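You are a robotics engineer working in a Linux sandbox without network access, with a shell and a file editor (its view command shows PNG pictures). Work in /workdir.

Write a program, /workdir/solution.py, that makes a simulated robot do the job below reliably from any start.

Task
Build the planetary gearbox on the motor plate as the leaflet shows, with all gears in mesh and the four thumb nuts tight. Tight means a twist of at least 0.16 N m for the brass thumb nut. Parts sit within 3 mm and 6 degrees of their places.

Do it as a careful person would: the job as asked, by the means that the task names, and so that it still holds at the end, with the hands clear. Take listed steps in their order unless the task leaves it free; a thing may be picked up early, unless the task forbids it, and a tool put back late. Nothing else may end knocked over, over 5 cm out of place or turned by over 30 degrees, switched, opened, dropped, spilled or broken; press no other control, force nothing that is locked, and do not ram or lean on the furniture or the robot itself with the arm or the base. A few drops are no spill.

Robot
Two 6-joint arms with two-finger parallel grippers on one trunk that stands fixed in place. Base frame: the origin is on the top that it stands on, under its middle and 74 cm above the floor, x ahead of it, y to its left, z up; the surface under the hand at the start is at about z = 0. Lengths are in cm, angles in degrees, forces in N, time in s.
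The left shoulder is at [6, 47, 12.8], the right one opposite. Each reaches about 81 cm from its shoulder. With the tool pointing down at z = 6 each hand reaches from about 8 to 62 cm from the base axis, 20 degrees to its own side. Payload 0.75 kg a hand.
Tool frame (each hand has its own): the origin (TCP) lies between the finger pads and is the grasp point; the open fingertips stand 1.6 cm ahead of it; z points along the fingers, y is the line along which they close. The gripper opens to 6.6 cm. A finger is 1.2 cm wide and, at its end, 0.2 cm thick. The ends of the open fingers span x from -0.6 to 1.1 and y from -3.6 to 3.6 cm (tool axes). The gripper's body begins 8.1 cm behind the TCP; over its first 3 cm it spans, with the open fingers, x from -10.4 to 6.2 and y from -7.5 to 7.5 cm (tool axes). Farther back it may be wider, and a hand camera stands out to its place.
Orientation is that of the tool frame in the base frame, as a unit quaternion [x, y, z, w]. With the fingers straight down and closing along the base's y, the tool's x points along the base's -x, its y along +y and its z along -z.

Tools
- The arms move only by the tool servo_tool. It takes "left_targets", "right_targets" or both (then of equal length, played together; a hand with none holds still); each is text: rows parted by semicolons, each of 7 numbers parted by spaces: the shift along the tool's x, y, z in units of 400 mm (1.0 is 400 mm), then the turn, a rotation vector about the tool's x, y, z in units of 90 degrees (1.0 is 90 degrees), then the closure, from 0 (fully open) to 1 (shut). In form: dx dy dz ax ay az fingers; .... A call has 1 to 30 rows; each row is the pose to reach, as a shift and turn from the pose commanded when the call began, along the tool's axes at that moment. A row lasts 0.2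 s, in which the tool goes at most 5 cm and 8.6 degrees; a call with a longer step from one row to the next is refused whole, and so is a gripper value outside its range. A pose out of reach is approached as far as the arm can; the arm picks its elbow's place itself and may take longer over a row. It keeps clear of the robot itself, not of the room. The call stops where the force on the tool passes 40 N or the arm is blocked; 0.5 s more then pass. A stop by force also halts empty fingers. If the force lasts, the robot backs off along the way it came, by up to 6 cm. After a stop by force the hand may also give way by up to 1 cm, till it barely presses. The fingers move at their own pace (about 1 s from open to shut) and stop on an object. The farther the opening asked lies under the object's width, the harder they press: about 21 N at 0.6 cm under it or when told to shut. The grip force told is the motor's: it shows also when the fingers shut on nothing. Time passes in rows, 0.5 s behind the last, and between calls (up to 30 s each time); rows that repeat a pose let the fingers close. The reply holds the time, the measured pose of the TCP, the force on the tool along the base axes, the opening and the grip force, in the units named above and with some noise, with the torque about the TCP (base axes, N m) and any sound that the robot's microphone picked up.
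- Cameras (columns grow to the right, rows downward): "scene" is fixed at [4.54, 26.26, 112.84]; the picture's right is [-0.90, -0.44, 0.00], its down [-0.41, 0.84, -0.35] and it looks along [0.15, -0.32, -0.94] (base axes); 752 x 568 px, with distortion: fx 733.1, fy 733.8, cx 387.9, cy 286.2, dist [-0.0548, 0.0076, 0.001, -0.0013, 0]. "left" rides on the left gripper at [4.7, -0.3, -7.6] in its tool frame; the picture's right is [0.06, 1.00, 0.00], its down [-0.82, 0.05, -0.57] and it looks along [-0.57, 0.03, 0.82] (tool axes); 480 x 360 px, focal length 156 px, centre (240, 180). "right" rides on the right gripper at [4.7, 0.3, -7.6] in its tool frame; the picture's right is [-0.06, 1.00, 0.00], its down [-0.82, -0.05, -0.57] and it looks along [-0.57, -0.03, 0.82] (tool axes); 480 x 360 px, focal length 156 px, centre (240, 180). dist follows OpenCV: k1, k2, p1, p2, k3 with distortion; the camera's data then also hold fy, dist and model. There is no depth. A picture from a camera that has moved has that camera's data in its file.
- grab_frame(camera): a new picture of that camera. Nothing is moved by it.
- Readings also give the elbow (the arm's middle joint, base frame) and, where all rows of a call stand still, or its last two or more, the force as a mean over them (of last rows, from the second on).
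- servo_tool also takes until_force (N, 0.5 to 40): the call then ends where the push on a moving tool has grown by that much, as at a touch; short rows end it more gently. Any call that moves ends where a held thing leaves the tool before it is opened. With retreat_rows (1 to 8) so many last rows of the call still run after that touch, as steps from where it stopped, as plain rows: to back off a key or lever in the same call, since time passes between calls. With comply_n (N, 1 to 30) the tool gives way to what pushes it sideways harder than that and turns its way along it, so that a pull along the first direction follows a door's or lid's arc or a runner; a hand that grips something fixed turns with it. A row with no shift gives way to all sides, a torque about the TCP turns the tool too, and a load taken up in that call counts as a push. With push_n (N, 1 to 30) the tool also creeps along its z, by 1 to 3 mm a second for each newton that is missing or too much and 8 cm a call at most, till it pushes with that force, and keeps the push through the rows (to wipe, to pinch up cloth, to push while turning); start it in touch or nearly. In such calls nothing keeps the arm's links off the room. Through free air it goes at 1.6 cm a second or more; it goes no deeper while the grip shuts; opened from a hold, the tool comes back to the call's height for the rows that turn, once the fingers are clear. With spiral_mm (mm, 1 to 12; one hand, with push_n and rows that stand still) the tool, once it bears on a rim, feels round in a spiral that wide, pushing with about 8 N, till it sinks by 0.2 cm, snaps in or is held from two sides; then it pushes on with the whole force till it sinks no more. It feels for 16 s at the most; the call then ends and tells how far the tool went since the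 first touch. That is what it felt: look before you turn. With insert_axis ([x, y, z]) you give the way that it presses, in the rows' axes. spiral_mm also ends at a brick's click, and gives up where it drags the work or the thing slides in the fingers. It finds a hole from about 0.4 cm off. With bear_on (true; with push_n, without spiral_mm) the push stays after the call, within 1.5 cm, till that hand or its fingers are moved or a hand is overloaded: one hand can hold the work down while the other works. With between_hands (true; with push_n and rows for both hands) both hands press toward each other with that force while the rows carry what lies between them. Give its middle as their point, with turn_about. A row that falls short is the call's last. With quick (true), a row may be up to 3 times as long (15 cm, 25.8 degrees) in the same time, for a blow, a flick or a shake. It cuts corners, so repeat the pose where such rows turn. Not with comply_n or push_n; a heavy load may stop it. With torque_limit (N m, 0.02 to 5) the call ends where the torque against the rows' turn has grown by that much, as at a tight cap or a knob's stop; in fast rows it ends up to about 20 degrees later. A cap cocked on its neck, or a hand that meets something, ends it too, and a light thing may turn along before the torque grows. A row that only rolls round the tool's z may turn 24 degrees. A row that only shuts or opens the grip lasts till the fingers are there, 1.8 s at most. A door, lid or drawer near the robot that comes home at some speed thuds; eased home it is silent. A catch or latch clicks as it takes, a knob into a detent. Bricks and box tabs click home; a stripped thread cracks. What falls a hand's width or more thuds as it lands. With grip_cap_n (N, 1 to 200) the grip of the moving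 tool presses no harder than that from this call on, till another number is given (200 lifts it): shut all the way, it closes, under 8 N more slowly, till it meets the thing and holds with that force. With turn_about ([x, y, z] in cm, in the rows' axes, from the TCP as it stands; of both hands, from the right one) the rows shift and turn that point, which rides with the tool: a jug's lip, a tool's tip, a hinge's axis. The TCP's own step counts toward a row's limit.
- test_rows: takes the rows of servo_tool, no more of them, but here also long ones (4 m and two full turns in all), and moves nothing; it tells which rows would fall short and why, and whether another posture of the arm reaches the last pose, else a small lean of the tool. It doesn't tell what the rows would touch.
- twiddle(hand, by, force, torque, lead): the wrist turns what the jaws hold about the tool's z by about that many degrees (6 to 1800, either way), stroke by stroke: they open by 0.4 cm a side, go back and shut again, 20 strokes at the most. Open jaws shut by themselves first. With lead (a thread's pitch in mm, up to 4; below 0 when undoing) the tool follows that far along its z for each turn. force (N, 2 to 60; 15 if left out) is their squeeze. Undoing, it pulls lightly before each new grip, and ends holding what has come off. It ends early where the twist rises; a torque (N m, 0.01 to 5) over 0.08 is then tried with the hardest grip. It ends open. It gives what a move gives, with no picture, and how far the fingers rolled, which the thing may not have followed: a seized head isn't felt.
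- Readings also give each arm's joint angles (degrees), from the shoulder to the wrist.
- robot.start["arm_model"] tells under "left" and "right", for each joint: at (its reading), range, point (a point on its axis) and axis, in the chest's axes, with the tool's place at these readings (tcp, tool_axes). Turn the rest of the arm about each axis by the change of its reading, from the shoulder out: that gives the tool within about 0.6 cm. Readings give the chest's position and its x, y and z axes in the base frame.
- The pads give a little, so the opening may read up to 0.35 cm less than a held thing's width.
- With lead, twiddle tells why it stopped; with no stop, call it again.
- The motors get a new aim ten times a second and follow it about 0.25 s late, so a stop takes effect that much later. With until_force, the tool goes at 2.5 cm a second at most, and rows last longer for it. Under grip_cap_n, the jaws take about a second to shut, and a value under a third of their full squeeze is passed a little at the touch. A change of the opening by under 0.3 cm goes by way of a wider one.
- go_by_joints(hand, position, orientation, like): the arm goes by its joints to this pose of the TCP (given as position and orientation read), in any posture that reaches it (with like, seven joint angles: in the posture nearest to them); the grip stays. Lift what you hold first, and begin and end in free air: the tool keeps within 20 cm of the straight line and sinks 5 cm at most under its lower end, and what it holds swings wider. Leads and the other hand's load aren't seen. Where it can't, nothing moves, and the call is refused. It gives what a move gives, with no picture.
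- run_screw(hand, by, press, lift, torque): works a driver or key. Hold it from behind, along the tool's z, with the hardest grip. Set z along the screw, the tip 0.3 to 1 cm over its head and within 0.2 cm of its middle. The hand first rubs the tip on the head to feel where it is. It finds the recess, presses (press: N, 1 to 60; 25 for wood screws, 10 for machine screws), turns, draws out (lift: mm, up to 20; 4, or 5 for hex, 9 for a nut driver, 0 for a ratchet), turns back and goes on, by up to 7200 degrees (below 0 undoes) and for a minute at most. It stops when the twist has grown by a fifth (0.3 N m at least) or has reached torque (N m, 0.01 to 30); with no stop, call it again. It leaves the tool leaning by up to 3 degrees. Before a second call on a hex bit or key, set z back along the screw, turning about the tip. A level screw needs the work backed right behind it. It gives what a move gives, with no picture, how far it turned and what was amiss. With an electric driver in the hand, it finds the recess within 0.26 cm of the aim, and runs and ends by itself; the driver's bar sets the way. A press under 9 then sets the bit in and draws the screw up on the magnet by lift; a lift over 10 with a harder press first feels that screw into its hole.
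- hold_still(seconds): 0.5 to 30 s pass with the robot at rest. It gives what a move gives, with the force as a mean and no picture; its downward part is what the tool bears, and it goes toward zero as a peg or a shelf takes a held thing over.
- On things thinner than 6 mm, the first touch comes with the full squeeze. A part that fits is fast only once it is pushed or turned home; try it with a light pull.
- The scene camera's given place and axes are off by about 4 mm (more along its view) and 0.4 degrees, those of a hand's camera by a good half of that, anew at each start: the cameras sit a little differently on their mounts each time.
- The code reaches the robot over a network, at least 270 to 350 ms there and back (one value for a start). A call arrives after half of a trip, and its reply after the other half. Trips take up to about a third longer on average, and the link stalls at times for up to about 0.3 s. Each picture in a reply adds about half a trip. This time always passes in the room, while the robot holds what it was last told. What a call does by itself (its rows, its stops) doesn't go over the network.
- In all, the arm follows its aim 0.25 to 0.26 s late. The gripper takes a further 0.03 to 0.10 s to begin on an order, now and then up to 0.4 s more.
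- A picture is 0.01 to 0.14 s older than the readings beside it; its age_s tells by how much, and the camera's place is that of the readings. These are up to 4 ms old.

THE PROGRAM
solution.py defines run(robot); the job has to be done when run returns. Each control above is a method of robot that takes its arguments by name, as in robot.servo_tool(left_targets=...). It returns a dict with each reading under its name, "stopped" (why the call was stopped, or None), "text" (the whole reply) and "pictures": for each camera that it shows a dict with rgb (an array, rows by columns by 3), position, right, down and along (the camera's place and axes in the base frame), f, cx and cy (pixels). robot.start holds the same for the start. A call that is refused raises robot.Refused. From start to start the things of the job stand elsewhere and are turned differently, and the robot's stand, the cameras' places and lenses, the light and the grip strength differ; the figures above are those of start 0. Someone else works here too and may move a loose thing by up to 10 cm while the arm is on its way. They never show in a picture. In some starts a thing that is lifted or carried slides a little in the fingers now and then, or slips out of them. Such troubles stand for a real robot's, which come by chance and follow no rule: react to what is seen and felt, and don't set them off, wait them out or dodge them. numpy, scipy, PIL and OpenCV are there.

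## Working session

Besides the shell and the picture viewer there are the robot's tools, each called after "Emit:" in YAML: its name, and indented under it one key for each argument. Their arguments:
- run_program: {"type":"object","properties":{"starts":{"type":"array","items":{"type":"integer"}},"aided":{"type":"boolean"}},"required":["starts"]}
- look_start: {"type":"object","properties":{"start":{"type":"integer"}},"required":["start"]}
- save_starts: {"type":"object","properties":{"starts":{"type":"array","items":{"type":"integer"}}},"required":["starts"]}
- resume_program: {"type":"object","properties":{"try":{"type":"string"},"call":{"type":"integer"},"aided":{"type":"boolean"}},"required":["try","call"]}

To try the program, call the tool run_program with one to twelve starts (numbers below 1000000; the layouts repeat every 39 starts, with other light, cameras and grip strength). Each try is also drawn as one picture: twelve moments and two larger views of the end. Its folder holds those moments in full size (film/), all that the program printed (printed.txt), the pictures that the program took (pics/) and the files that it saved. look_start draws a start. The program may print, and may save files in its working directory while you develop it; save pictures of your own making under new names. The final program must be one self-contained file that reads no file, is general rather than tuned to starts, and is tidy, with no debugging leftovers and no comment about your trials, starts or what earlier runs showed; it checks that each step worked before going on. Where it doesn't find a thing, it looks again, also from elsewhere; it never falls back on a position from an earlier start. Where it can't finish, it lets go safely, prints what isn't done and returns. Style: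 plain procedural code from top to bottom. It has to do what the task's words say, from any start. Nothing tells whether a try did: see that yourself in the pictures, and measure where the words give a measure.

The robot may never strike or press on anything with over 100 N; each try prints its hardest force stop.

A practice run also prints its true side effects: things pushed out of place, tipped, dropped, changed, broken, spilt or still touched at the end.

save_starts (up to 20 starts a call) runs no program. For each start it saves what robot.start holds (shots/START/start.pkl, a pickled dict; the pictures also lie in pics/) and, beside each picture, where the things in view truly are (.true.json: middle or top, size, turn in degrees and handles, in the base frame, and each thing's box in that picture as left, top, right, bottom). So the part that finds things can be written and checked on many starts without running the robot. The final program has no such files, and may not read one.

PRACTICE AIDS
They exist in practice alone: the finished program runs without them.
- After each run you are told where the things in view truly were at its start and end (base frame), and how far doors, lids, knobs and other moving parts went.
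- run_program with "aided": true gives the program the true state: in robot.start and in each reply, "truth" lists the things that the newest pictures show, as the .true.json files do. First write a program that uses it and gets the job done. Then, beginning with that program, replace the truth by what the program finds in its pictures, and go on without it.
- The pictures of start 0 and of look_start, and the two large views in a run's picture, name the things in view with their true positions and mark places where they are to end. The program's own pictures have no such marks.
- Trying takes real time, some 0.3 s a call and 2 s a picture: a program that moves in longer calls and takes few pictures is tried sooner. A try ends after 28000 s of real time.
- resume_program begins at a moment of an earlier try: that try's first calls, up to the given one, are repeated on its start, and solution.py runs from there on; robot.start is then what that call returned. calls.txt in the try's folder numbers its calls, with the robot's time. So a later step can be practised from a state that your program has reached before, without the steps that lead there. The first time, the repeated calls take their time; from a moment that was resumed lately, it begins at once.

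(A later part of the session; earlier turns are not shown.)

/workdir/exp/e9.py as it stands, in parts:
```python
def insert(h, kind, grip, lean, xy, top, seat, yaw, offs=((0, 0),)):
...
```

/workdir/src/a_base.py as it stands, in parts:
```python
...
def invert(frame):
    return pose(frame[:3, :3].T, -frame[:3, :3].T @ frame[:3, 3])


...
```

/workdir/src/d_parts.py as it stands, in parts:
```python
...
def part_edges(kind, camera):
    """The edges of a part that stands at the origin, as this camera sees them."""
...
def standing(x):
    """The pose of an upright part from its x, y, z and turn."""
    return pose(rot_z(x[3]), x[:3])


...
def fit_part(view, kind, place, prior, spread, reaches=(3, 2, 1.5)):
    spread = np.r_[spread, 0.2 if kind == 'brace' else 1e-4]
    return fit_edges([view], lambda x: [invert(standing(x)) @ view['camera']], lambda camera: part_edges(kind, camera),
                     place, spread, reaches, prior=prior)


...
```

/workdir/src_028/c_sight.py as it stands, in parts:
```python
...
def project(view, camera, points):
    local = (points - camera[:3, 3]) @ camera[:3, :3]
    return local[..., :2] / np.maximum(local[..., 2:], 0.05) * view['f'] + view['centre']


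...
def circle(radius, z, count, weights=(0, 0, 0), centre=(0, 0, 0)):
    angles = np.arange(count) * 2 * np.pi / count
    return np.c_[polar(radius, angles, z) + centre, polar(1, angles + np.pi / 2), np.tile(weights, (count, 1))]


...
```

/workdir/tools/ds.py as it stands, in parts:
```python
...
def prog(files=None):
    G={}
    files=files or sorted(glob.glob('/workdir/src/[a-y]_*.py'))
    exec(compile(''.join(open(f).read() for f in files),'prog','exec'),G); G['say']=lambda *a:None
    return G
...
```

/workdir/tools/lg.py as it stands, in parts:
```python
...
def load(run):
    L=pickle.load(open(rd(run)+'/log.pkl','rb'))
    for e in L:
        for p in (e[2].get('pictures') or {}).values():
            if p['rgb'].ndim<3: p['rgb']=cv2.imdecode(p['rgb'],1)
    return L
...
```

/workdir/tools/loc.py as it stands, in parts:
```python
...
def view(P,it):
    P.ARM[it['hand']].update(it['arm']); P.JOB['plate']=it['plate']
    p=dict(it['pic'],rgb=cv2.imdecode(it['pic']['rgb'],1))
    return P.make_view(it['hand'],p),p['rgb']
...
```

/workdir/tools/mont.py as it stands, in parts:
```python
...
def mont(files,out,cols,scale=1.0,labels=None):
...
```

```bash
cd /workdir && cat src/f_plan.py src/g_start.py src/devlib.py src/z_dev.py
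```

```text
# ---------------------------------------------------------------- poses and ways that touch nothing

JOINT_LIMITS = np.array([[-168, -100, 6, -168, -100, -166], [168, 66, 170, 168, 121, 166]]) * DEG
HOVER, OPEN_BY, RELAY_COST = 4.5, 1.4, 2.5


def grid(xs, ys, zs):
    return np.stack(np.meshgrid(xs, ys, zs), -1).reshape(-1, 3)


BODY = np.concatenate([grid(np.linspace(-2.3, 2.3, 4), np.linspace(-8.5, 8.5, 18), [-6.8]),
                       grid(np.linspace(2, 7, 6), np.linspace(-2.5, 2.5, 5), [-7.4, -11]),
                       grid(np.linspace(-10.5, -4, 6), np.linspace(-3.5, 3.5, 7), [-8.6]),
                       grid([-12.5], np.linspace(-3.5, 3.5, 7), [-10, -15])])


def gripper_points(opening):
    points = [BODY]
    for up in np.arange(0, 8, 0.6):
        xs = np.linspace(max(-0.15 - 0.39 * up, -2.8), 0.86 + 0.2 * up + (up > 5), 2 + int(up))
        ys = opening / 2 + np.array([0.1 * up, min(0.22 + 0.43 * up, 2.6)])
        points.append(grid(xs, np.r_[ys, -ys], [TIP - up]))
    return np.concatenate(points)


def seat_of(kind, index):
    """The middle of a fitted part's foot, in the plate's frame."""
    return polar(ORBIT * (PARTS[kind]['count'] == 4), (index + 0.5) * np.pi / 2, PARTS[kind]['seat'])


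def known_posts(apart_from=None, within=0.5):
    """The parts, the pins and the robot's own posts as upright tubes."""
    things = [(part['kind'], part['place']) for part in JOB['parts'] if part['evidence'] > 0.3]
    things += [(kind, apply(plate_frame(), seat_of(kind, index))) for kind, index in JOB['built']]
    posts = [(*place[:2], 6.3 if kind == 'ring' else -9, radius, place[2] + z)
             for kind, place in things for radius, z in PARTS[kind]['profile'][1:]]
    pins = [(*apply(plate_frame(), seat_of('nut', index))[:2], -9, 0.4, PLATE_TOP + PIN_TOP) for index in range(4)]
    posts = np.array(posts + pins + robot_posts())
    return posts if apart_from is None else posts[np.hypot(*(posts[:, :2] - apart_from[:2]).T) > within]


def gaps(points, posts):
    """For each set of points, the gap to the plate, its board, the unknown things and each post."""
    x, y, z = np.moveaxis(np.float32(points), -1, 0)
    across, along = abs(x - JOB['plate'][0]), abs(y - JOB['plate'][1])
    cells = [np.clip(index, 0, size - 1).astype(int)
             for index, size in zip((z - 0.5, 2 * (x - MAP_X[0]) + 0.5, 2 * (y - MAP_Y[0]) + 0.5), JOB['room'].shape)]
    out = [np.maximum(np.maximum(across, along) - PLATE_HALF, z - PLATE_TOP),
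           np.maximum(np.maximum(across - BOARD_HALF[0], along - BOARD_HALF[1]), z - 1.3), JOB['room'][tuple(cells)] - 0.8]
    for post_x, post_y, inner, outer, top in np.float32(posts):
        distance = np.sqrt((x - post_x) ** 2 + (y - post_y) ** 2)
        out.append(np.maximum(np.maximum(distance - outer, inner - distance), z - top))
    return np.stack([gap.min(-1) for gap in out], -1)


def placed(tools, points):
    tools = np.array(tools)
    return points @ tools[:, :3, :3].transpose(0, 2, 1) + tools[:, None, :3, 3]


def clear_way(hand, goal, lowest):
    """The lowest and shortest way to a pose that keeps the hand and its load clear of everything."""
    arm = ARM[hand]
    if JOB['room'] is None:
        return route(hand, tool_now(hand), goal, max(lowest, 17), 80)
    ways = [route(hand, tool_now(hand), goal, height, farthest)
            for height in (8, 12, 17, 22, 28) if height >= lowest for farthest in (80, 46, 34)]
    points, posts = gripper_points(arm['width'])[::2], known_posts()
    if arm['held']:
        radii = np.linspace(0, radius_of(arm['held']['kind']) + 0.3, 6)[:, None]
        points = np.r_[points, apply(arm['held']['grip'], polar(radii, np.arange(20) * np.pi / 10).reshape(-1, 3))]

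    def cost(way):
        tight = np.maximum(2 - gaps(placed(way, points), posts).min(0), 0)
        return (tight ** 2).sum() + 0.02 * len(way) + 0.01 * np.mean([tool[2, 3] for tool in way])

    return min(ways, key=cost)


def travel(hand, goal):
    """Goes to a pose, by a higher way if the first is stopped; False if it isn't reached or the load is lost."""
    for lowest in (0, 22):
        know_command(hand)
        if follow(hand, [joints_for(hand, tool) for tool in clear_way(hand, goal, lowest)]):
            return True
        if ARM[hand]['held'] and not holds(hand):
            return False
    return np.linalg.norm(tool_now(hand)[:3, 3] - goal[:3, 3]) < 2


def grasp(kind, style):
    """The tool's pose in the frame of a part; the style is its lean and, on the ring, the side of the middle."""
    (lean, side), (tip, along, _) = style, PARTS[kind]['grip']
    rotation = facing(45 * DEG * (kind == 'brace'), lean * DEG)
    return pose(rotation, np.array([0, side * RING_WALL, tip + 0.5 * abs(np.sin(lean * DEG))]) - rotation @ [along, 0, TIP])


def styles_of(kind):
    return [(lean, side) for lean in (0, 10, -10, 20, -20, 30, -30, 40) for side in ((-1, 1) if kind == 'ring' else (0,))]


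def grasp_options(kind, place, turn, headroom, hands=HANDS):
    """For each hand and style, the cost and the turn of the best grasp of a part that stands at this place."""
    on_plate = place[2] > 3
    turns = turn + np.arange(0, 360, 90 if kind == 'brace' else 15) * DEG
    points = gripper_points(PARTS[kind]['grip'][2] + (0.8 if on_plate else OPEN_BY))
    posts = known_posts(place, 0.5 if on_plate else min(radius_of(kind) + 0.5, 3))
    posts, options = posts[np.hypot(*(posts[:, :2] - place[:2]).T) - posts[:, 3] < 20], {}
    for style in styles_of(kind):
        tools = [standing(np.r_[place, one]) @ grasp(kind, style) for one in turns]
        spots = placed(tools, points)
        room = np.c_[gaps(spots, posts)[:, int(on_plate):], spots[:, :len(BODY), 2].min(1) - 1]
        crowding = (4 * np.maximum(0.9 - room, 0) ** 2 + 5 * (room < 0.1)).sum(1) + (style[0] / (16 if on_plate else 35)) ** 2
        for hand in hands:
            for tool, one, cost in zip(tools, turns, crowding):
                longest = max(span(hand, tool), span(hand, shifted(tool, UP * headroom)))
                q = joints_for(hand, tool) if longest < LONGEST_SPAN else JOINT_LIMITS[0]
                cost += 0.3 * max(longest - 58.5, 0) + 0.15 * q[5] ** 2
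                if ((q > JOINT_LIMITS[0]) & (q < JOINT_LIMITS[1])).all() and cost < options.get((hand, style), [np.inf])[0]:
                    options[hand, style] = cost, one
    return options


def pick_options(part):
    x, y = min(((part['place'] - arm['shoulder'])[:2] for arm in ARM.values()), key=np.linalg.norm)
    options = grasp_options(part['kind'], part['place'], np.angle(part['arms']) / 4 if part['kind'] == 'brace' else np.arctan2(y, x), 2.5)
    doubt = len(part['tried']) + 3 * part['doubts'] + 2 * (part['evidence'] < 1.5)
    return {key: (cost + doubt + part['tried'].count(key), turn) for key, (cost, turn) in options.items()}


def seat_options(kind, index):
    options = grasp_options(kind, apply(plate_frame(), seat_of(kind, index)), JOB['plate'][2] + 45 * DEG,
                            PIN_TOP + 0.5 - PARTS[kind]['seat'], JOB['placers'])
    return {key: value for key, value in options.items() if kind != 'nut' or key[1][0] == 0}


def best_pair(first, second):
    """The cost, and the hand and style, of the best grip that serves at both ends of a move."""
    return min(((first[key][0] + second[key][0], key) for key in first if key in second), default=(np.inf, None))


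def free_spots(kind, hands, near):
    """The ten best bare places on the table for these hands."""
    spots = grid(np.arange(9, 52, 3.0), np.arange(-45, 46, 3.0), [0])
    room = gaps(spots[:, None], known_posts()).min(1) - radius_of(kind)
    room -= 9 * (np.abs(spots[:, :2] - JOB['plate'][:2]).max(1) < PLATE_HALF + radius_of(kind) + 4)
    costs = 0.03 * np.linalg.norm(spots - near, axis=1) + np.maximum(4.5 - room, 0) ** 2
    for hand in hands:
        costs += (0.1 * (np.hypot(*(spots[:, :2] - ARM[hand]['shoulder'][:2]).T) - 37)) ** 2
    return [spots[k] for k in np.argsort(costs)[:10] if room[k] > 1]


def candidates(kind):
    """The listed parts of a kind, the surest first."""
    return sorted((part for part in JOB['parts'] if part['kind'] == kind and part['evidence'] > 0.12),
                  key=lambda part: (part['doubts'], -part['evidence']))


def choose_move(kind):
    """The easiest next move for a part of this kind: onto the plate, or to a spot from which it gets there."""
    free = [index for index in range(PARTS[kind]['count']) if (kind, index) not in JOB['built']]
    parts = candidates(kind)[:len(free)]
    seats, moves = {index: seat_options(kind, index) for index in free}, []
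    easiest = min(seats.values(), key=lambda options: min(options.values(), default=(np.inf,)))
    picks = [(part, pick_options(part)) for part in parts]
    for part, options in picks:
        for index in free:
            cost, key = best_pair(options, seats[index])
            if key:
                moves.append({'cost': cost, 'part': part, 'key': key, 'turn': options[key][1], 'index': index,
                              'end turn': seats[index][key][1]})
    for part, options in picks if easiest else ():
        least = min(options.values(), default=(np.inf,))[0] + min(easiest.values())[0] + RELAY_COST
        if least < min((move['cost'] for move in moves), default=np.inf):
            for spot in free_spots(kind, [min(one, key=one.get)[0] for one in (options, easiest)], part['place']):
                there = grasp_options(kind, spot, 0, 2.5)
                cost, key = best_pair(options, there)
                cost += best_pair(there, easiest)[0] + RELAY_COST + 3 * part['relays']
                if cost < np.inf:
                    moves.append({'cost': cost, 'part': part, 'key': key, 'turn': options[key][1], 'spot': spot,
                                  'end turn': there[key][1]})
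    return min(moves, key=lambda move: move['cost'], default=None)


# ---------------------------------------------------------------- getting to know the table

SURVEY = ((30, 19), (-20, 19), (-70, 19), (-85, 46), (-45, 46), (-5, 46), (35, 46))


def outward(hand):
    return 1 if hand == 'left' else -1


def park(hand):
    want_opening(hand, FULL_OPENING)
    travel(hand, stance_pose(hand, [outward(hand) * 5 * DEG, 22, 24, 0, 0]))


def take_turn(hand):
    """Gets the other hand out of this one's way."""
    if JOB['busy'] not in (None, hand):
        park(JOB['busy'])
    JOB['busy'] = hand


def survey(turn=0):
    """Pictures of the whole table from both hands and, with the hands drawn back, from the scene camera."""
    views = []
    for hand in HANDS:
        take_turn(hand)
        want_opening(hand, FULL_OPENING)
        for heading, distance in SURVEY:
            travel(hand, stance_pose(hand, [outward(hand) * heading * DEG, distance, 29, turn * DEG, 10 * DEG]))
            views.append(look(hand))
    take_turn(None)
    return views + [plain_view('scene', JOB['robot'].grab_frame(camera='scene')['pictures']['scene'])]


def plate_viewpoint(hand, back, z, yaw, lean):
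    """A pose that looks at the plate from this far back, or from farther and higher if the arm is too short."""
    offset = JOB['plate'][:2] - ARM[hand]['shoulder'][:2]
    for short in np.arange(0, 40, 0.5):
        far = min(short / 10, 1)
        slant = np.clip(np.arctan2(back + short + 7, z + 6 * far) - 20 * DEG, lean * DEG, 40 * DEG)
        tool = stance_pose(hand, [np.arctan2(offset[1], offset[0]), np.hypot(*offset) - back - short, z + 6 * far,
                                  yaw * (1 - 0.6 * far) * DEG, slant])
        if span(hand, tool) < LONGEST_SPAN - 1:
            break
    return tool


def learn_arm(hand):
    """Looks at the plate from several sides to find the arm's errors; gives the pictures."""
    take_turn(hand)
    views, count = [], 0
    for viewpoint in ((0, 19, 0, 0), (1, 16, 70, 0), (1, 16, -70, 0), (3, 16, 0, 20), (12, 24, 0, 0), (2, 18, 35, -10), (2, 18, -35, 10)):
        travel(hand, plate_viewpoint(hand, *viewpoint))
        views.append(look(hand))
        place = spot_plate(views[-1], JOB['plate'], (8, 8))[0]
        fit = fit_plate(views[-1], invert(plate_frame(place)) @ views[-1]['camera'], (12, 8, 4, 2, 2),
                        np.r_[[0.08] * 3, [1.5] * 3] / (1 + (count > 0)))
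        say(hand, 'plate', place, fit['x'] * [57, 57, 57, 1, 1, 1], fit['sides'], round(fit['share'], 2))
        if fit['sides'] >= 3 and fit['share'] > 0.68:
            note_sighting(views[-1], fit)
            calibrate()
            count += 1
        if count == 5:
            break
    if count >= 3:
        JOB['placers'].append(hand)
    say(hand, ARM[hand]['errors'][:6] / DEG, JOB['plate'])
    return views


def get_ready():
    """Finds the plate, the arms' errors, the parts and what stands in the way; False if the plate isn't found."""
    for hand in HANDS:
        seat_camera(hand, [JOB['robot'].start['pictures'][hand]])
        park(hand)
    for turn in (0, 40):
        views = survey(turn)
        learn_wood(views)
        guesses = [spot_plate(view, [30, 5], (17, 45)) for view in views]
        JOB['plate'] = JOB['plate guess'] = max(guesses, key=lambda guess: guess[1])[0]
        for hand in HANDS:
            if np.hypot(*(JOB['plate'] - ARM[hand]['shoulder'])[:2]) < 69:
                views += learn_arm(hand)
        if JOB['placers']:
            break
        JOB['sightings'].clear()
    else:
        return False
    scene, (guess, _) = views[2 * len(SURVEY)], guesses[-1]
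    JOB['scene shift'] = (JOB['plate'] - guess) * [1, 1, 0] * (np.hypot(*(JOB['plate'] - guess)[:2]) < 3)
    scene['camera'] = shifted(scene['camera'], JOB['scene shift'])
    for name in sorted(HANDS + ('scene',), key=lambda name: (name not in JOB['placers'], name != 'scene')):
        own = [view for view in views if view['name'] == name]
        if name in HANDS and name not in JOB['placers']:
            calibrate_on_parts(name, [place_view(view) for view in own])
        for view in own:
            note_parts(view if view is scene else place_view(view))
    map_table(views)
    return True
import numpy as np, time, pickle, cv2
from scipy.spatial.transform import Rotation as Rot
LOG=[]
CMD={}
G={}
class W: pass
w=W()
def init(robot):
    w.robot=robot; w.last=dict(robot.start)
    s=robot.start
    for h in('left','right'):
        CMD[h]=[np.array(s[h+'_position'],float),Rot.from_quat(s[h+'_orientation'])]
        G[h]=0 if s[h+'_grip_width']>6 else 1
    LOG.append(('start',{},s))
def call(name,**k):
    r=getattr(w.robot,name)(**k)
    LOG.append((name,k,r)); w.last.update(r)
    return r
def save(): pickle.dump(LOG,open('log.pkl','wb'))
def ori(yaw=0,tilt=0):
    return Rot.from_euler('z',yaw,degrees=True)*Rot.from_euler('y',-tilt,degrees=True)*Rot.from_quat([0,1,0,0])
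def pos(h): return np.array(w.last[h+'_position'])
def rot(h): return Rot.from_quat(w.last[h+'_orientation'])
def sync(h): CMD[h]=[pos(h),rot(h)]
def extra(r,h):
    return {k:v for k,v in r.items() if not k.startswith(('left_','right_','chest','text','truth','pictures','clock','left joints','right joints','stopped'))}
OUT=open('trace.txt','w')
def say(*a): print(*a,file=OUT,flush=True)
def show(h,r,tag=''):
    say('%3d'%(len(LOG)-1),tag,h,'t',r['clock'],'cmd',CMD[h][0].round(2),'err',(pos(h)-CMD[h][0]).round(2),np.degrees((rot(h)*CMD[h][1].inv()).as_rotvec()).round(1),'F',r[h+'_wrist_force'],'T',r[h+'_wrist_torque'],'w',r[h+'_grip_width'],r[h+'_grasp_force'],r['stopped'],extra(r,h))
def move(h,p=None,R=None,g=None,step=3,hold=0,n=None,**k):
    p0,R0=CMD[h]
    p=p0 if p is None else np.array(p,float); R=R0 if R is None else R
    if g is not None: G[h]=g
    d=R0.inv().apply(p-p0); rv=(R0.inv()*R).as_rotvec()
    if n is None: n=int(max(1,np.ceil(np.linalg.norm(d)/step),np.ceil(np.degrees(np.linalg.norm(rv))/8)))
    rows=[list(d*min(i,n)/n/40)+list(np.degrees(rv)*min(i,n)/n/90)+[G[h]] for i in range(1,n+hold+1)]
    r=call('servo_tool',**{h+'_targets':';'.join(' '.join('%.6f'%v for v in x) for x in rows)},**k)
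    CMD[h]=[p,R]
    show(h,r)
    if r['stopped'] or any('out of reach' in k for k in r): sync(h)
    return r
def grab(c):
    r=call('grab_frame',camera=c); return r['pictures'][c]

import pickle, traceback, time, os
LOG = []
OUT = open('trace.txt', 'a')
np.set_printoptions(precision=2, suppress=True, linewidth=220)
NAMES = {'sun': 'sun gear', 'planet': 'planet gear', 'spacer': 'pin spacer', 'bearing': 'planet bearing', 'ring': 'ring gear', 'brace': 'cross brace', 'nut': 'brass thumb nut'}
DEV = {'first': 0}
def say(*a): print('%4d' % (len(LOG) - 1 + DEV['first']), *a, file=OUT, flush=True)
class Spy:
    def __init__(s, robot): s.r = robot; s.start = robot.start; s.Refused = robot.Refused; s.truth = robot.start.get('truth') or []; s.last = robot.start; LOG.append(('start', {}, robot.start))
    def __getattr__(s, name):
        def f(**k):
            r = getattr(s.r, name)(**k)
            e = dict(r)
            if r.get('pictures'): e['pictures'] = {c: dict(p, rgb=cv2.imencode('.png', p['rgb'])[1]) for c, p in r['pictures'].items()}
            LOG.append((name, k, e, {h: {n: (v.copy() if hasattr(v, 'copy') else v) for n, v in ARM[h].items()} for h in HANDS}, JOB.get('plate')))
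            if r.get('truth'): s.truth = r['truth']
            if 'clock' in r: s.last = r
            odd = {a: b for a, b in r.items() if not a.startswith(('left_', 'right_', 'chest', 'text', 'truth', 'pictures', 'clock', 'left joints', 'right joints', 'stopped', 'taken', 'stops so'))}
            if (r['stopped'] and 'torque grew' not in r['stopped']) or odd: say('!!', name, r['stopped'], odd)
            return r
        return f
def tru(kind, frame):
    T = [t for t in JOB['robot'].truth if t['name'] == NAMES[kind]]
    if not T: return ''
    t = min(T, key=lambda t: np.hypot(*(np.array(t['centre'][:2]) - frame[:2, 3])))
    return 'TRUE %s yaw %s tilt %s z %s' % (t['centre'][:2], t['yaw'], t['tilt'], t['foot_top_z'][0])
def force(h): return JOB['robot'].last[h + '_wrist_force']
def checkpoint():
    job = {k: v for k, v in JOB.items() if k not in ('robot', 'room')}
    if not DEV.get('room'): DEV['room'] = 1; np.savez_compressed('room.npz', room=JOB['room'].clip(-30, 30).astype(np.float16))
    pickle.dump((ARM, job), open('state_%d.pkl' % (len(LOG) - 1 + DEV['first']), 'wb'))
_choose = choose_move
def choose_move(kind):
    checkpoint(); say('t', JOB['robot'].last.get('clock')); return _choose(kind)
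def restore(robot, run, call):
    arm, job = pickle.load(open('/workdir/runs/%s/state_%d.pkl' % (run, call), 'rb'))
    JOB.update(job, robot=robot, room=np.load('/workdir/runs/%s/room.npz' % run)['room'].astype(np.float32)); DEV['first'] = call
    for h in HANDS: ARM[h].update(arm[h])
    for p in JOB['parts']: p.setdefault('tried', []); p.setdefault('relays', 0)
_run = run
def run(robot):
    try: main(Spy(robot))
    except Exception: say(traceback.format_exc()); print("crashed")
    finally: pickle.dump(LOG, open('log.pkl', 'wb'))
```

```bash
cd /workdir && cat tools/sm.sh tools/t41.py tools/loc.py tools/lg.py tools/ds.py; ls runs | tail -14; tools/sm.sh 033 150 30 | head -150
```

```text
#!/bin/bash
# short summary of a batch
for d in /workdir/runs/$1_*; do echo "== $(basename $d) $(grep -c seated $d/trace.txt) seated, $(grep ' t ' $d/trace.txt | tail -1) $(tail -1 $d/printed.txt | cut -c1-80)"; grep -E "LOST|NOT |SURVEY|Error|!! |RETRY|ASIDE|CAUGHT|SLID" $d/trace.txt | sed 's/servo_tool//; s/the commanded pose is now the measured one//' | cut -c1-${2:-130} | head -${3:-7}; done
import sys; sys.path.insert(0,'/workdir/tools')
from ds import *
L=load(sys.argv[1]); last=None
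for i,e in enumerate(L):
    for t in e[2].get('truth') or []:
        if t['name']==sys.argv[2] and np.hypot(t['centre'][0]-float(sys.argv[3]),t['centre'][1]-float(sys.argv[4]))<12:
            k=(t['centre'],t['tilt'])
            if k!=last: print(i,k); last=k
ims=[(L[i][2]['pictures'][c]['rgb'][...,::-1]) for i in map(int,sys.argv[5:]) for c in L[i][2]['pictures']]
if ims: mont(ims,'/workdir/view/a.png',2,1.3,sys.argv[5:])
import sys,glob,re,pickle,numpy as np,cv2
sys.path.insert(0,'/workdir/tools')
def build(pattern,out):
    items=[]
    for d in sorted(glob.glob('/workdir/runs/'+pattern)):
        L=pickle.load(open(d+'/log.pkl','rb')); kind=None; n=0
        for line in open(d+'/trace.txt'):
            w=line.split()
            if len(w)<2 or not w[0].isdigit(): continue
            if w[1]=='MOVE': kind=w[2]; n=0; mv=line
            if w[1] in('locate','held','seated'):
                i=int(w[0]); e=L[i]
                if e[0]!='grab_frame': continue
                h=e[1]['camera']; nums=[float(x) for x in re.findall(r'-?\d+\.?\d*',line[5:].split('TRUE')[0])]
                items.append(dict(run=d[-12:].split('/')[-1],call=i,what=w[1],kind=kind,n=n,hand=h,pic=e[2]['pictures'][h],arm=e[3][h],plate=e[4],nums=nums,move=mv,truth=e[2].get('truth'))); n+=1
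    pickle.dump(items,open(out,'wb')); print(len(items))
def view(P,it):
    P.ARM[it['hand']].update(it['arm']); P.JOB['plate']=it['plate']
    p=dict(it['pic'],rgb=cv2.imdecode(it['pic']['rgb'],1))
    return P.make_view(it['hand'],p),p['rgb']
if __name__=='__main__': build(sys.argv[1],sys.argv[2])
import pickle,glob,os,numpy as np,cv2
def rd(run):
    g=sorted(glob.glob('/workdir/runs/%s'%run)) or sorted(glob.glob('/workdir/runs/%s*'%run))
    return g[0] if g else run
def load(run):
    L=pickle.load(open(rd(run)+'/log.pkl','rb'))
    for e in L:
        for p in (e[2].get('pictures') or {}).values():
            if p['rgb'].ndim<3: p['rgb']=cv2.imdecode(p['rgb'],1)
    return L
def pics(L): return [(i,c,p) for i,e in enumerate(L) for c,p in (e[2].get('pictures') or {}).items()]
"""load a run's views with its final calibration into the program's namespace"""
import sys,os,glob,pickle,numpy as np,cv2
sys.path.insert(0,'/workdir/tools')
from lg import *; from mont import mont
np.set_printoptions(precision=2,suppress=True,linewidth=200)
def prog(files=None):
    G={}
    files=files or sorted(glob.glob('/workdir/src/[a-y]_*.py'))
    exec(compile(''.join(open(f).read() for f in files),'prog','exec'),G); G['say']=lambda *a:None
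    return G
KIND={'sun gear':'sun','planet gear':'planet','pin spacer':'spacer','planet bearing':'bearing','ring gear':'ring','cross brace':'brace','brass thumb nut':'nut'}
def truth(L,upto=70):
    T=[]
    for e in L[:upto]:
        for t in e[2].get('truth') or []:
            if t['name'] in KIND and not any(k==KIND[t['name']] and np.hypot(*(p[:2]-t['centre'][:2]))<1 for k,p in T): T.append((KIND[t['name']],np.array(t['centre'])))
    return T
def views(G,run,upto=70):
    L=load(run)[:upto]
    class R: start=L[0][2]
    G['set_up'](R)
    for h in G['HANDS']: G['ARM'][h].update(L[-1][3][h]); G['ARM'][h]['width']=6.6
    G['JOB']['plate']=L[-1][4]
    V=[]
    for i,c,p in pics(L):
        v=G['plain_view'](c,p) if c=='scene' else G['make_view'](c,p)
        v['name']=c; v['i']=i; v['rgb']=p['rgb']; V.append(v)
    return L,V
031_start57
032_start56
033_start53
033_start57
033_start64
033_start66
033_start68
033_start71
033_start73
033_start79
033_start81
033_start83
033_start87
033_start94
== 033_start53 19 seated,  538 t 1062.6 The gearbox is built and its four nuts are tight.
 235    NOT THERE
 343    NOT HELD 0.0
== 033_start57 17 seated,  776 t 1487.6 Not fitted: 2 nut
  87 !!  stopped in row 8 (right hand): the held thing left the tool;  {}
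  87 LOST bearing [ 19.2  -15.62  14.72] 0.0
 271    SLID [ 0.39 -1.21  0.04 -0.22  0.05 -0.05] 0.78
 388 !!  stopped in row 8 (left hand): the held thing left the tool;  {}
 388 LOST nut [20.93 16.32 13.53] 0.0
 513    NOT THERE
 520 SURVEY
 554    NOT THERE
 564 !!  None {'left hand out of reach, approached as far as the arm can': "row 3 (row 3: the arm would meet the robot's body; short by 0.3 cm and 0.0
 565 !!  None {'left hand out of reach, approached as far as the arm can': "row 1 (row 1: the arm would meet the robot's body; short by 1.3 cm and 1.0
 566 !!  None {'left hand out of reach, approached as far as the arm can': "row 1 (row 1: the arm would meet the robot's body; short by 0.6 cm and 1.0
 568 !!  None {'left hand out of reach, approached as far as the arm can': "row 1 (row 1: the arm would meet the robot's body; short by 1.1 cm and 1.0
 569 !!  None {'left hand out of reach, approached as far as the arm can': "row 1 (row 1: the arm would meet the robot's body; short by 1.2 cm and 1.0
 570 !!  None {'left hand out of reach, approached as far as the arm can': "row 1 (row 1: the arm would meet the robot's body; short by 0.6 cm and 1.0
 572 !!  None {'left hand out of reach, approached as far as the arm can': "row 1 (row 1: the arm would meet the robot's body; short by 1.0 cm and 1.0
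 573 !!  None {'left hand out of reach, approached as far as the arm can': "row 1 (row 1: the arm would meet the robot's body; short by 1.2 cm and 1.0
 574 !!  None {'left hand out of reach, approached as far as the arm can': "row 1 (row 1: the arm would meet the robot's body; short by 0.7 cm and 1.0
 575    NOT THERE close
 576 SURVEY
 610    NOT THERE
 620 !!  None {'left hand out of reach, approached as far as the arm can': "row 3 (row 3: the arm would meet the robot's body; short by 0.5 cm and 0.0
 621 !!  None {'left hand out of reach, approached as far as the arm can': "row 1 (row 1: the arm would meet the robot's body; short by 1.0 cm and 1.0
 622 !!  None {'left hand out of reach, approached as far as the arm can': "row 1 (row 1: the arm would meet the robot's body; short by 0.7 cm and 1.0
 624 !!  None {'left hand out of reach, approached as far as the arm can': "row 1 (row 1: the arm would meet the robot's body; short by 1.1 cm and 1.0
 625 !!  None {'left hand out of reach, approached as far as the arm can': "row 1 (row 1: the arm would meet the robot's body; short by 1.2 cm and 1.0
 626 !!  None {'left hand out of reach, approached as far as the arm can': "row 1 (row 1: the arm would meet the robot's body; short by 0.6 cm and 1.0
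 628 !!  None {'left hand out of reach, approached as far as the arm can': "row 1 (row 1: the arm would meet the robot's body; short by 1.0 cm and 1.0
 629 !!  None {'left hand out of reach, approached as far as the arm can': "row 1 (row 1: the arm would meet the robot's body; short by 1.2 cm and 1.0
 630 !!  None {'left hand out of reach, approached as far as the arm can': "row 1 (row 1: the arm would meet the robot's body; short by 0.6 cm and 1.0
 631    NOT THERE close
== 033_start64 19 seated,  554 t 1119.7 The gearbox is built and its four nuts are tight.
 237    CAUGHT 3.34
== 033_start66 19 seated,  532 t 1036.9 The gearbox is built and its four nuts are tight.
 218    NOT THERE
== 033_start68 19 seated,  536 t 1051.0 The gearbox is built and its four nuts are tight.
== 033_start71 19 seated,  599 t 1169.6 The gearbox is built and its four nuts are tight.
 135    NOT THERE close
 144    NOT THERE close
 224 ASIDE
 263    CAUGHT 3.31
 311    SLID [ 0.34 -1.03  0.02 -0.2   0.01 -0.11] 0.83
 604 !!  None {'left hand out of reach, approached as far as the arm can': "row 4 (row 4: the arm would meet the robot's body; short by 0.3 cm and 0.0
== 033_start73 19 seated,  705 t 1336.8 Not fitted: 1 nut
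 168    NOT THERE
 229    CAUGHT 3.45
 258    NOT THERE close
 336    NOT THERE close
 339    NOT THERE
 408 !!  stopped in row 9 (left hand): the held thing left the tool;  {}
 408 LOST nut [36.58 31.59 11.37] 0.0
 599    RETRY nut False None 5.32
 602 LOST nut [26.05  7.66 13.53] 1.45
 611 SURVEY
 643 SURVEY
 674 SURVEY
== 033_start79 19 seated,  533 t 1039.5 The gearbox is built and its four nuts are tight.
== 033_start81 19 seated,  643 t 1303.3 The gearbox is built and its four nuts are tight.
 536 SURVEY
 569 SURVEY
 600 SURVEY
== 033_start83 19 seated,  577 t 1173.0 The gearbox is built and its four nuts are tight.
 210    NOT THERE
 212    NOT THERE
 219 SURVEY
 273    NOT THERE close
 278    NOT THERE close
== 033_start87 18 seated,  723 t 1479.5 Not fitted: 1 nut
 475    NOT THERE close
 481    NOT THERE
 560 SURVEY
 598    NOT THERE close
 603    NOT THERE close
 608    NOT THERE close
 613    NOT THERE close
 618    NOT THERE close
 624    NOT THERE
 631 SURVEY
 669    NOT HELD 1.68
 673    NOT THERE
 680 SURVEY
 716    NOT THERE
== 033_start94 24 seated,  634 t 1176.3 The gearbox is built and its four nuts are tight.
 134    RETRY bearing True None 0.01028871903287265
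 146    RETRY bearing True None 0.05071182350383596
 261    NOT THERE close
 284    RETRY ring False None 0.27047753684338227
 299    RETRY ring False None 0.39261662649484075
 314    RETRY ring False None 0.34493741683224854
 317 ASIDE
```

```bash
cd /workdir && for x in "71 128 146" "73 164 170" "73 252 260" "73 330 341" "83 205 214" "83 268 280" "94 255 263" "53 230 237" "53 336 345" "66 214 220"; do set -- $x; echo "== $1"; awk -v a=$2 -v b=$3 '$1>=a && $1<=b' runs/033_start$1/trace.txt | grep -v ' t ' | cut -c1-170; done
```

```text
== 71
 129    locate [ 52.63 -15.33  -0.21] 34.0 1.0 64 64 by [-0.2   0.03 -0.21]
 131    locate [ 52.59 -15.38  -0.17] 34.0 1.0 64 64 by [-0.05 -0.05  0.04]
 133    locate [ 52.54 -15.36  -0.18] 34.0 1.0 64 64 by [-0.04  0.02 -0.  ]
 135    locate [ 52.59 -15.37  -0.18] 34.0 1.0 64 64 by [ 0.05 -0.01 -0.01]
 135    miss [0.68 0.14 1.15]
 135    NOT THERE close
 136 MOVE bearing [ 52.63 -15.33] right (10, 0) 2 2.5 TRUE [52.2, -15.3] yaw -171.0 tilt 0 z 0.0
 138    locate [ 52.64 -15.35  -0.2 ] 34.2 1.0 64 64 by [ 0.   -0.01 -0.2 ]
 140    locate [ 52.54 -15.37  -0.13] 34.2 1.0 64 64 by [-0.1  -0.02  0.08]
 142    locate [ 52.57 -15.36  -0.15] 34.2 1.0 64 64 by [ 0.03  0.01 -0.03]
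 144    locate [ 52.57 -15.35  -0.16] 34.2 1.0 64 64 by [ 0.    0.01 -0.01]
 144    miss [0.38 0.06 0.85]
 144    NOT THERE close
 145 MOVE bearing [ 34.95 -22.78] right (10, 0) 2 2.5 TRUE [34.4, -22.8] yaw -170.0 tilt 0 z 0.0
== 73
 166    plate [ 0.04  0.05  0.06 -0.06  0.03  0.01] 3 0.99 104
 166    seated [-0.02 -0.03  0.19] 0.88 TRUE [31.2, 12.7] yaw -35.0 tilt 0 z 6.0
 166 MOVE planet [30.94 -7.7 ] left (10, 0) 1 0.5 TRUE [30.7, -8.2] yaw -54.0 tilt 0 z 0.0
 168    locate [30.02 -7.89  0.02] 297.6 0.12 80 80 by [-0.92 -0.19  0.02]
 168    NOT THERE
 168 MOVE planet [ 34.18 -25.06] right (10, 0) 2 0.7 TRUE [33.8, -25.4] yaw 15.0 tilt 0 z 0.0
== 73
 254    plate [-0.04  0.04  0.05  0.02  0.01 -0.02] 4 0.95 139
 254    seated [0.02 0.01 0.4 ] 0.61 TRUE [31.2, 12.6] yaw -88.0 tilt 0 z 6.0
 254 MOVE ring [14.93 29.91] left (0, -1) 0 0.1 TRUE [14.4, 29.7] yaw -31.0 tilt 0 z 0.0
 256    locate [14.47 30.09 -0.16] 267.5 0.91 131 180 by [-0.46  0.18 -0.16]
 258    locate [14.61 29.92 -0.15] 267.5 0.52 83 180 by [ 0.14 -0.17  0.01]
 258    NOT THERE close
 259 MOVE ring [14.47 30.09] left (0, 1) 0 1.1 TRUE [14.4, 29.7] yaw -31.0 tilt 0 z 0.0
== 73
 332    plate [-0.05  0.   -0.03 -0.    0.04  0.  ] 3 0.95 82
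 332    seated [ 0.05 -0.03 -0.12] 0.35 TRUE [25.9, 7.3] yaw 5.0 tilt 0 z 7.1
 332 MOVE spacer [ 18.81 -33.93] right (0, 0) [18. -6.  0.] 4.5 TRUE [25.9, 7.3] yaw 5.0 tilt 0 z 7.1
 334    locate [ 19.1  -33.57  -0.01] 390.6 0.57 60 60 by [ 0.29  0.36 -0.01]
 336    locate [ 18.99 -33.59  -0.05] 390.6 0.38 60 60 by [-0.12 -0.02 -0.04]
 336    NOT THERE close
 337 MOVE spacer [ 19.1  -33.57] right (-10, 0) [15.  3.  0.] 5.7 TRUE [25.9, 7.3] yaw 5.0 tilt 0 z 7.1
 339    locate [ 19.49 -34.55  -0.05] 45.8 0.47 60 60 by [ 0.38 -0.98 -0.05]
 339    NOT THERE
 341    look round 0 1
== 83
 205    plate [ 0.05 -0.05  0.04 -0.03  0.08 -0.01] 3 0.98 102
 205    seated [ 0.04 -0.03  0.38] 0.65 TRUE [30.9, 2.7] yaw 49.0 tilt 0 z 6.0
 205 MOVE planet [45.52  2.46] left (10, 0) 0 3.1 TRUE [45.9, 2.5] yaw -118.0 tilt 0 z 0.0
 210    locate [46.36  3.1  -0.06] 266.6 0.09 80 80 by [ 0.83  0.63 -0.06]
 210    NOT THERE
 210 MOVE planet [39.05 34.91] left (0, 0) 0 2.3 TRUE [47.3, 10.1] yaw -117.0 tilt 0 z 0.0
 212    locate [40.06 34.29  0.01] -20.1 0.2 80 80 by [ 1.01 -0.62  0.01]
 212    NOT THERE
 214    look round 0 1
== 83
 269    plate [-0.05 -0.02 -0.09  0.04  0.    0.02] 4 0.94 139
 269    seated [ 0.05 -0.02 -0.01] 0.55 TRUE [36.2, 2.6] yaw -168.0 tilt 0 z 6.0
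 269 MOVE ring [22.17 19.82] left (0, 1) 0 0.2 TRUE [22.5, 19.9] yaw -50.0 tilt 0 z 0.0
 271    locate [22.08 19.91 -0.1 ] -44.3 0.78 117 180 by [-0.08  0.08 -0.1 ]
 273    locate [22.04 19.91 -0.12] -44.3 0.51 55 180 by [-0.04  0.   -0.03]
 273    NOT THERE close
 274 MOVE ring [22.08 19.91] left (0, -1) 0 1.3 TRUE [22.5, 19.9] yaw -50.0 tilt 0 z 0.0
 276    locate [22.1  19.83 -0.12] 0.7 0.83 133 180 by [ 0.01 -0.08 -0.12]
 278    locate [22.3  19.91 -0.18] 0.7 0.45 77 180 by [ 0.2   0.09 -0.06]
 278    NOT THERE close
 279 MOVE ring [22.1  19.83] left (-10, 1) 0 3.0 TRUE [22.5, 19.9] yaw -50.0 tilt 0 z 0.0
== 94
 257    locate [ 8.15 28.48  0.02] 263.0 0.75 123 180 by [-0.26 -1.35  0.02]
 257 MOVE ring [ 8.15 28.48] left (0, 1) 0 3.2 TRUE [7.6, 28.7] yaw 12.0 tilt 0 z 0.0
 259    locate [ 8.22 28.66 -0.06] -68.4 0.86 124 180 by [ 0.07  0.18 -0.06]
 261    locate [ 8.24 28.58 -0.06] -68.4 0.49 81 180 by [ 0.01 -0.08 -0.  ]
 261    NOT THERE close
 262 MOVE ring [ 8.22 28.66] left (10, -1) 0 4.9 TRUE [7.6, 28.7] yaw 12.0 tilt 0 z 0.0
== 53
 231    plate [-0.1  -0.19 -0.14  0.12 -0.04 -0.05] 4 0.97 121
 231    seated [-0.03 -0.    0.05] 0.7 TRUE [36.2, 2.7] yaw -9.0 tilt 0 z 6.0
 231 MOVE ring [21.68 21.03] left (0, -1) 0 0.1 TRUE [15.6, 28.0] yaw 8.0 tilt 0 z 0.0
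 235    locate [20.33 21.88  0.13] 286.1 0.07 121 180 by [-1.35  0.85  0.13]
 235    NOT THERE
 237    look round 0 1
== 53
 337    plate [-0.1  -0.07 -0.13  0.   -0.01 -0.04] 2 0.93 43
 337    seated [-0.    0.01 -0.28] 0.35 TRUE [36.2, 2.7] yaw 7.0 tilt 0 z 7.1
 337 MOVE brace [41.57 17.35] left (0, 0) 0 0.3 TRUE [40.8, 17.9] yaw -110.0 tilt 0 z 0.0
 339    locate [41.37 17.4  -0.08] 248.3 0.99 138 156 by [-0.2   0.05 -0.08]
 341    locate [41.34 17.42 -0.11] 248.2 0.92 132 156 by [-0.02  0.02 -0.03]
 341    miss [0.   0.01 0.03]
 343    NOT HELD 0.0
 345 MOVE brace [41.37 17.4 ] left (10, 0) 0 1.6 TRUE [40.9, 18.0] yaw -109.0 tilt 0 z 0.0
== 66
 218    locate [ 10.61 -16.08   0.01] 279.1 0.05 80 80 by [1.51 0.91 0.01]
 218    NOT THERE
```

```bash
cd /workdir && cat tools/t35.py tools/mont.py tools/t30.py; ls tools
```

```text
import sys; sys.path.insert(0,'/workdir/tools')
from ds import *; import loc,types,re,copy
G=prog(); P=types.SimpleNamespace(**G)
items=pickle.load(open('/workdir/loc28.pkl','rb'))
ims=[];lab=[]
for run,a,b in (('53',306,317),('53',288,295),('42',290,345),('55',318,345)):
  for it in items:
    if it['what']=='held' and it['run'].endswith(run) and a<=it['call']<=b and it['kind']=='spacer':
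        held=it['arm']['held']
        v,rgb=loc.view(P,it); cam=P.invert(held['grip'])@P.camera_mount(it['hand'])
        px=P.project(v,cam,P.part_edges(it['kind'],cam)[:,:3]); c=np.array([240,188]); Rr=30
        c=px.mean(0).round().astype(int)
        crop=cv2.getRectSubPix(rgb,(2*Rr+1,2*Rr+1),(float(c[0]),float(c[1])))[...,::-1]; S=200/(2*Rr+1)
        crop=np.uint8(255*(cv2.resize(crop,(200,200),interpolation=cv2.INTER_CUBIC)/255.)**.7)
        for p in px[::2]: cv2.circle(crop,tuple(((p-c+Rr+.5)*S-.5).round().astype(int)),1,(255,0,255),-1)
        ims.append(crop); lab.append('%s %d %.2f'%(run,it['call'],it['nums'][6]))
mont(ims[:32],'/workdir/view/a.png',8,1,lab)
import sys,cv2,numpy as np
def mont(files,out,cols,scale=1.0,labels=None):
    ims=[cv2.imread(f) if isinstance(f,str) else f for f in files]
    ims=[cv2.resize(i,None,fx=scale,fy=scale,interpolation=cv2.INTER_CUBIC if scale>1 else cv2.INTER_AREA) for i in ims]
    h=max(i.shape[0] for i in ims);w=max(i.shape[1] for i in ims)
    rows=(len(ims)+cols-1)//cols
    M=np.zeros((rows*h,cols*w,3),np.uint8)
    for k,i in enumerate(ims):
        i=i.copy()
        if labels: cv2.putText(i,str(labels[k]),(4,14),0,0.5,(0,255,255),1)
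        M[k//cols*h:k//cols*h+i.shape[0],k%cols*w:k%cols*w+i.shape[1]]=i
    cv2.imwrite(out,M)
if __name__=='__main__':
    out,cols,scale=sys.argv[1],int(sys.argv[2]),float(sys.argv[3])
    mont(sys.argv[4:],out,cols,scale,[f[-30:] for f in sys.argv[4:]])
import sys; sys.path.insert(0,'/workdir/tools')
from ds import *
G=prog(); L=load(sys.argv[1]); a,b=int(sys.argv[2]),int(sys.argv[3]); h=sys.argv[4]
class R: start=L[0][2]
G['set_up'](R)
for i in range(a,b+1):
    e=L[i]
    if e[0]=='grab_frame': print(i,'pic'); continue
    r=e[2]; q=G['inverse'](h,G['read_pose'](r,h))
    nxt=L[i+1][3][h]['command']; qc=G['inverse'](h,nxt)
    n=len(e[1].get(h+'_targets','').split(';'))
    print(i,e[0][:5],n,r['clock'],'pos',np.array(r[h+'_position']),'cmd',nxt[:3,3],'dq',np.degrees(q-qc),'q',np.degrees(q).round(0),'F',r[h+'_wrist_force'],r[h+'_grip_width'])
ds.py
fing.py
fing2.py
fit0.py
fr.py
geo.py
jl.py
kin0.py
kin1.py
kin2.py
lg.py
loc.py
mont.py
ov.py
plates.py
seq.py
sm.sh
sv.py
t1.py
t10.py
t11.py
t12.py
t13.py
t14.py
t2.py
t20.py
t21.py
t22.py
t23.py
t24.py
t25.py
t3.py
t30.py
t31.py
t32.py
t33.py
t34.py
t35.py
t36.py
t37.py
t38.py
t39.py
t4.py
t40.py
t41.py
t42.py
t43.py
t44.py
t5.py
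t6.py
t7.py
t8.py
t9.py
```

```bash
cd /workdir && python tools/loc.py '033_*' loc33.pkl && cat > tools/show.py <<'EOF'
"""show.py pkl run:call ... : locate pictures with the model's dots (green hit, magenta miss)"""
import sys; sys.path.insert(0,'/workdir/tools')
from ds import *; import loc,types
G=prog(); P=types.SimpleNamespace(**G)
items=pickle.load(open('/workdir/'+sys.argv[1],'rb'))
ims=[];lab=[]
for a in sys.argv[2:]:
    run,call=a.split(':')
    for it in items:
        if it['run'].endswith('start'+run) and it['call']==int(call) and it['what']=='locate':
            v,rgb=loc.view(P,it); x=np.r_[it['nums'][:3],np.radians(it['nums'][3])]
            f=P.fit_part(v,it['kind'],x,x,[.01,.01,.01],(1.5,))
            cam=P.invert(P.standing(f['x']))@v['camera']
            px=P.project(v,cam,P.part_edges(it['kind'],cam)[:,:3]); c=px.mean(0).round().astype(int)
            Rr=int(min(170,max(45,abs(px-c).max()*1.5))); N=380
            if it['kind']=='ring': c=np.array([240,180]); Rr=200
            crop=cv2.getRectSubPix(rgb,(2*Rr+1,2*Rr+1),(float(c[0]),float(c[1])))[...,::-1]; S=N/(2*Rr+1)
            crop=np.uint8(255*(cv2.resize(crop,(N,N),interpolation=cv2.INTER_CUBIC)/255.)**.8).copy()
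            for p,h,s in list(zip(px,f['hits'],f['seen']))[::1]:
                if s: cv2.circle(crop,tuple(((p-c+Rr+.5)*S-.5).round().astype(int)),1,(0,255,0) if h else (255,0,255),-1)
            ims.append(crop); lab.append('%s %s %.2f'%(a,it['kind'],f['share']))
mont(ims,'/workdir/view/a.png',4,1,lab)
EOF
rm -f view/a.png; python tools/show.py loc33.pkl 71:135 73:168 73:258 73:334 73:336 73:339 83:210 83:212 83:273 94:261 66:218 53:341
```

```text
1583
```

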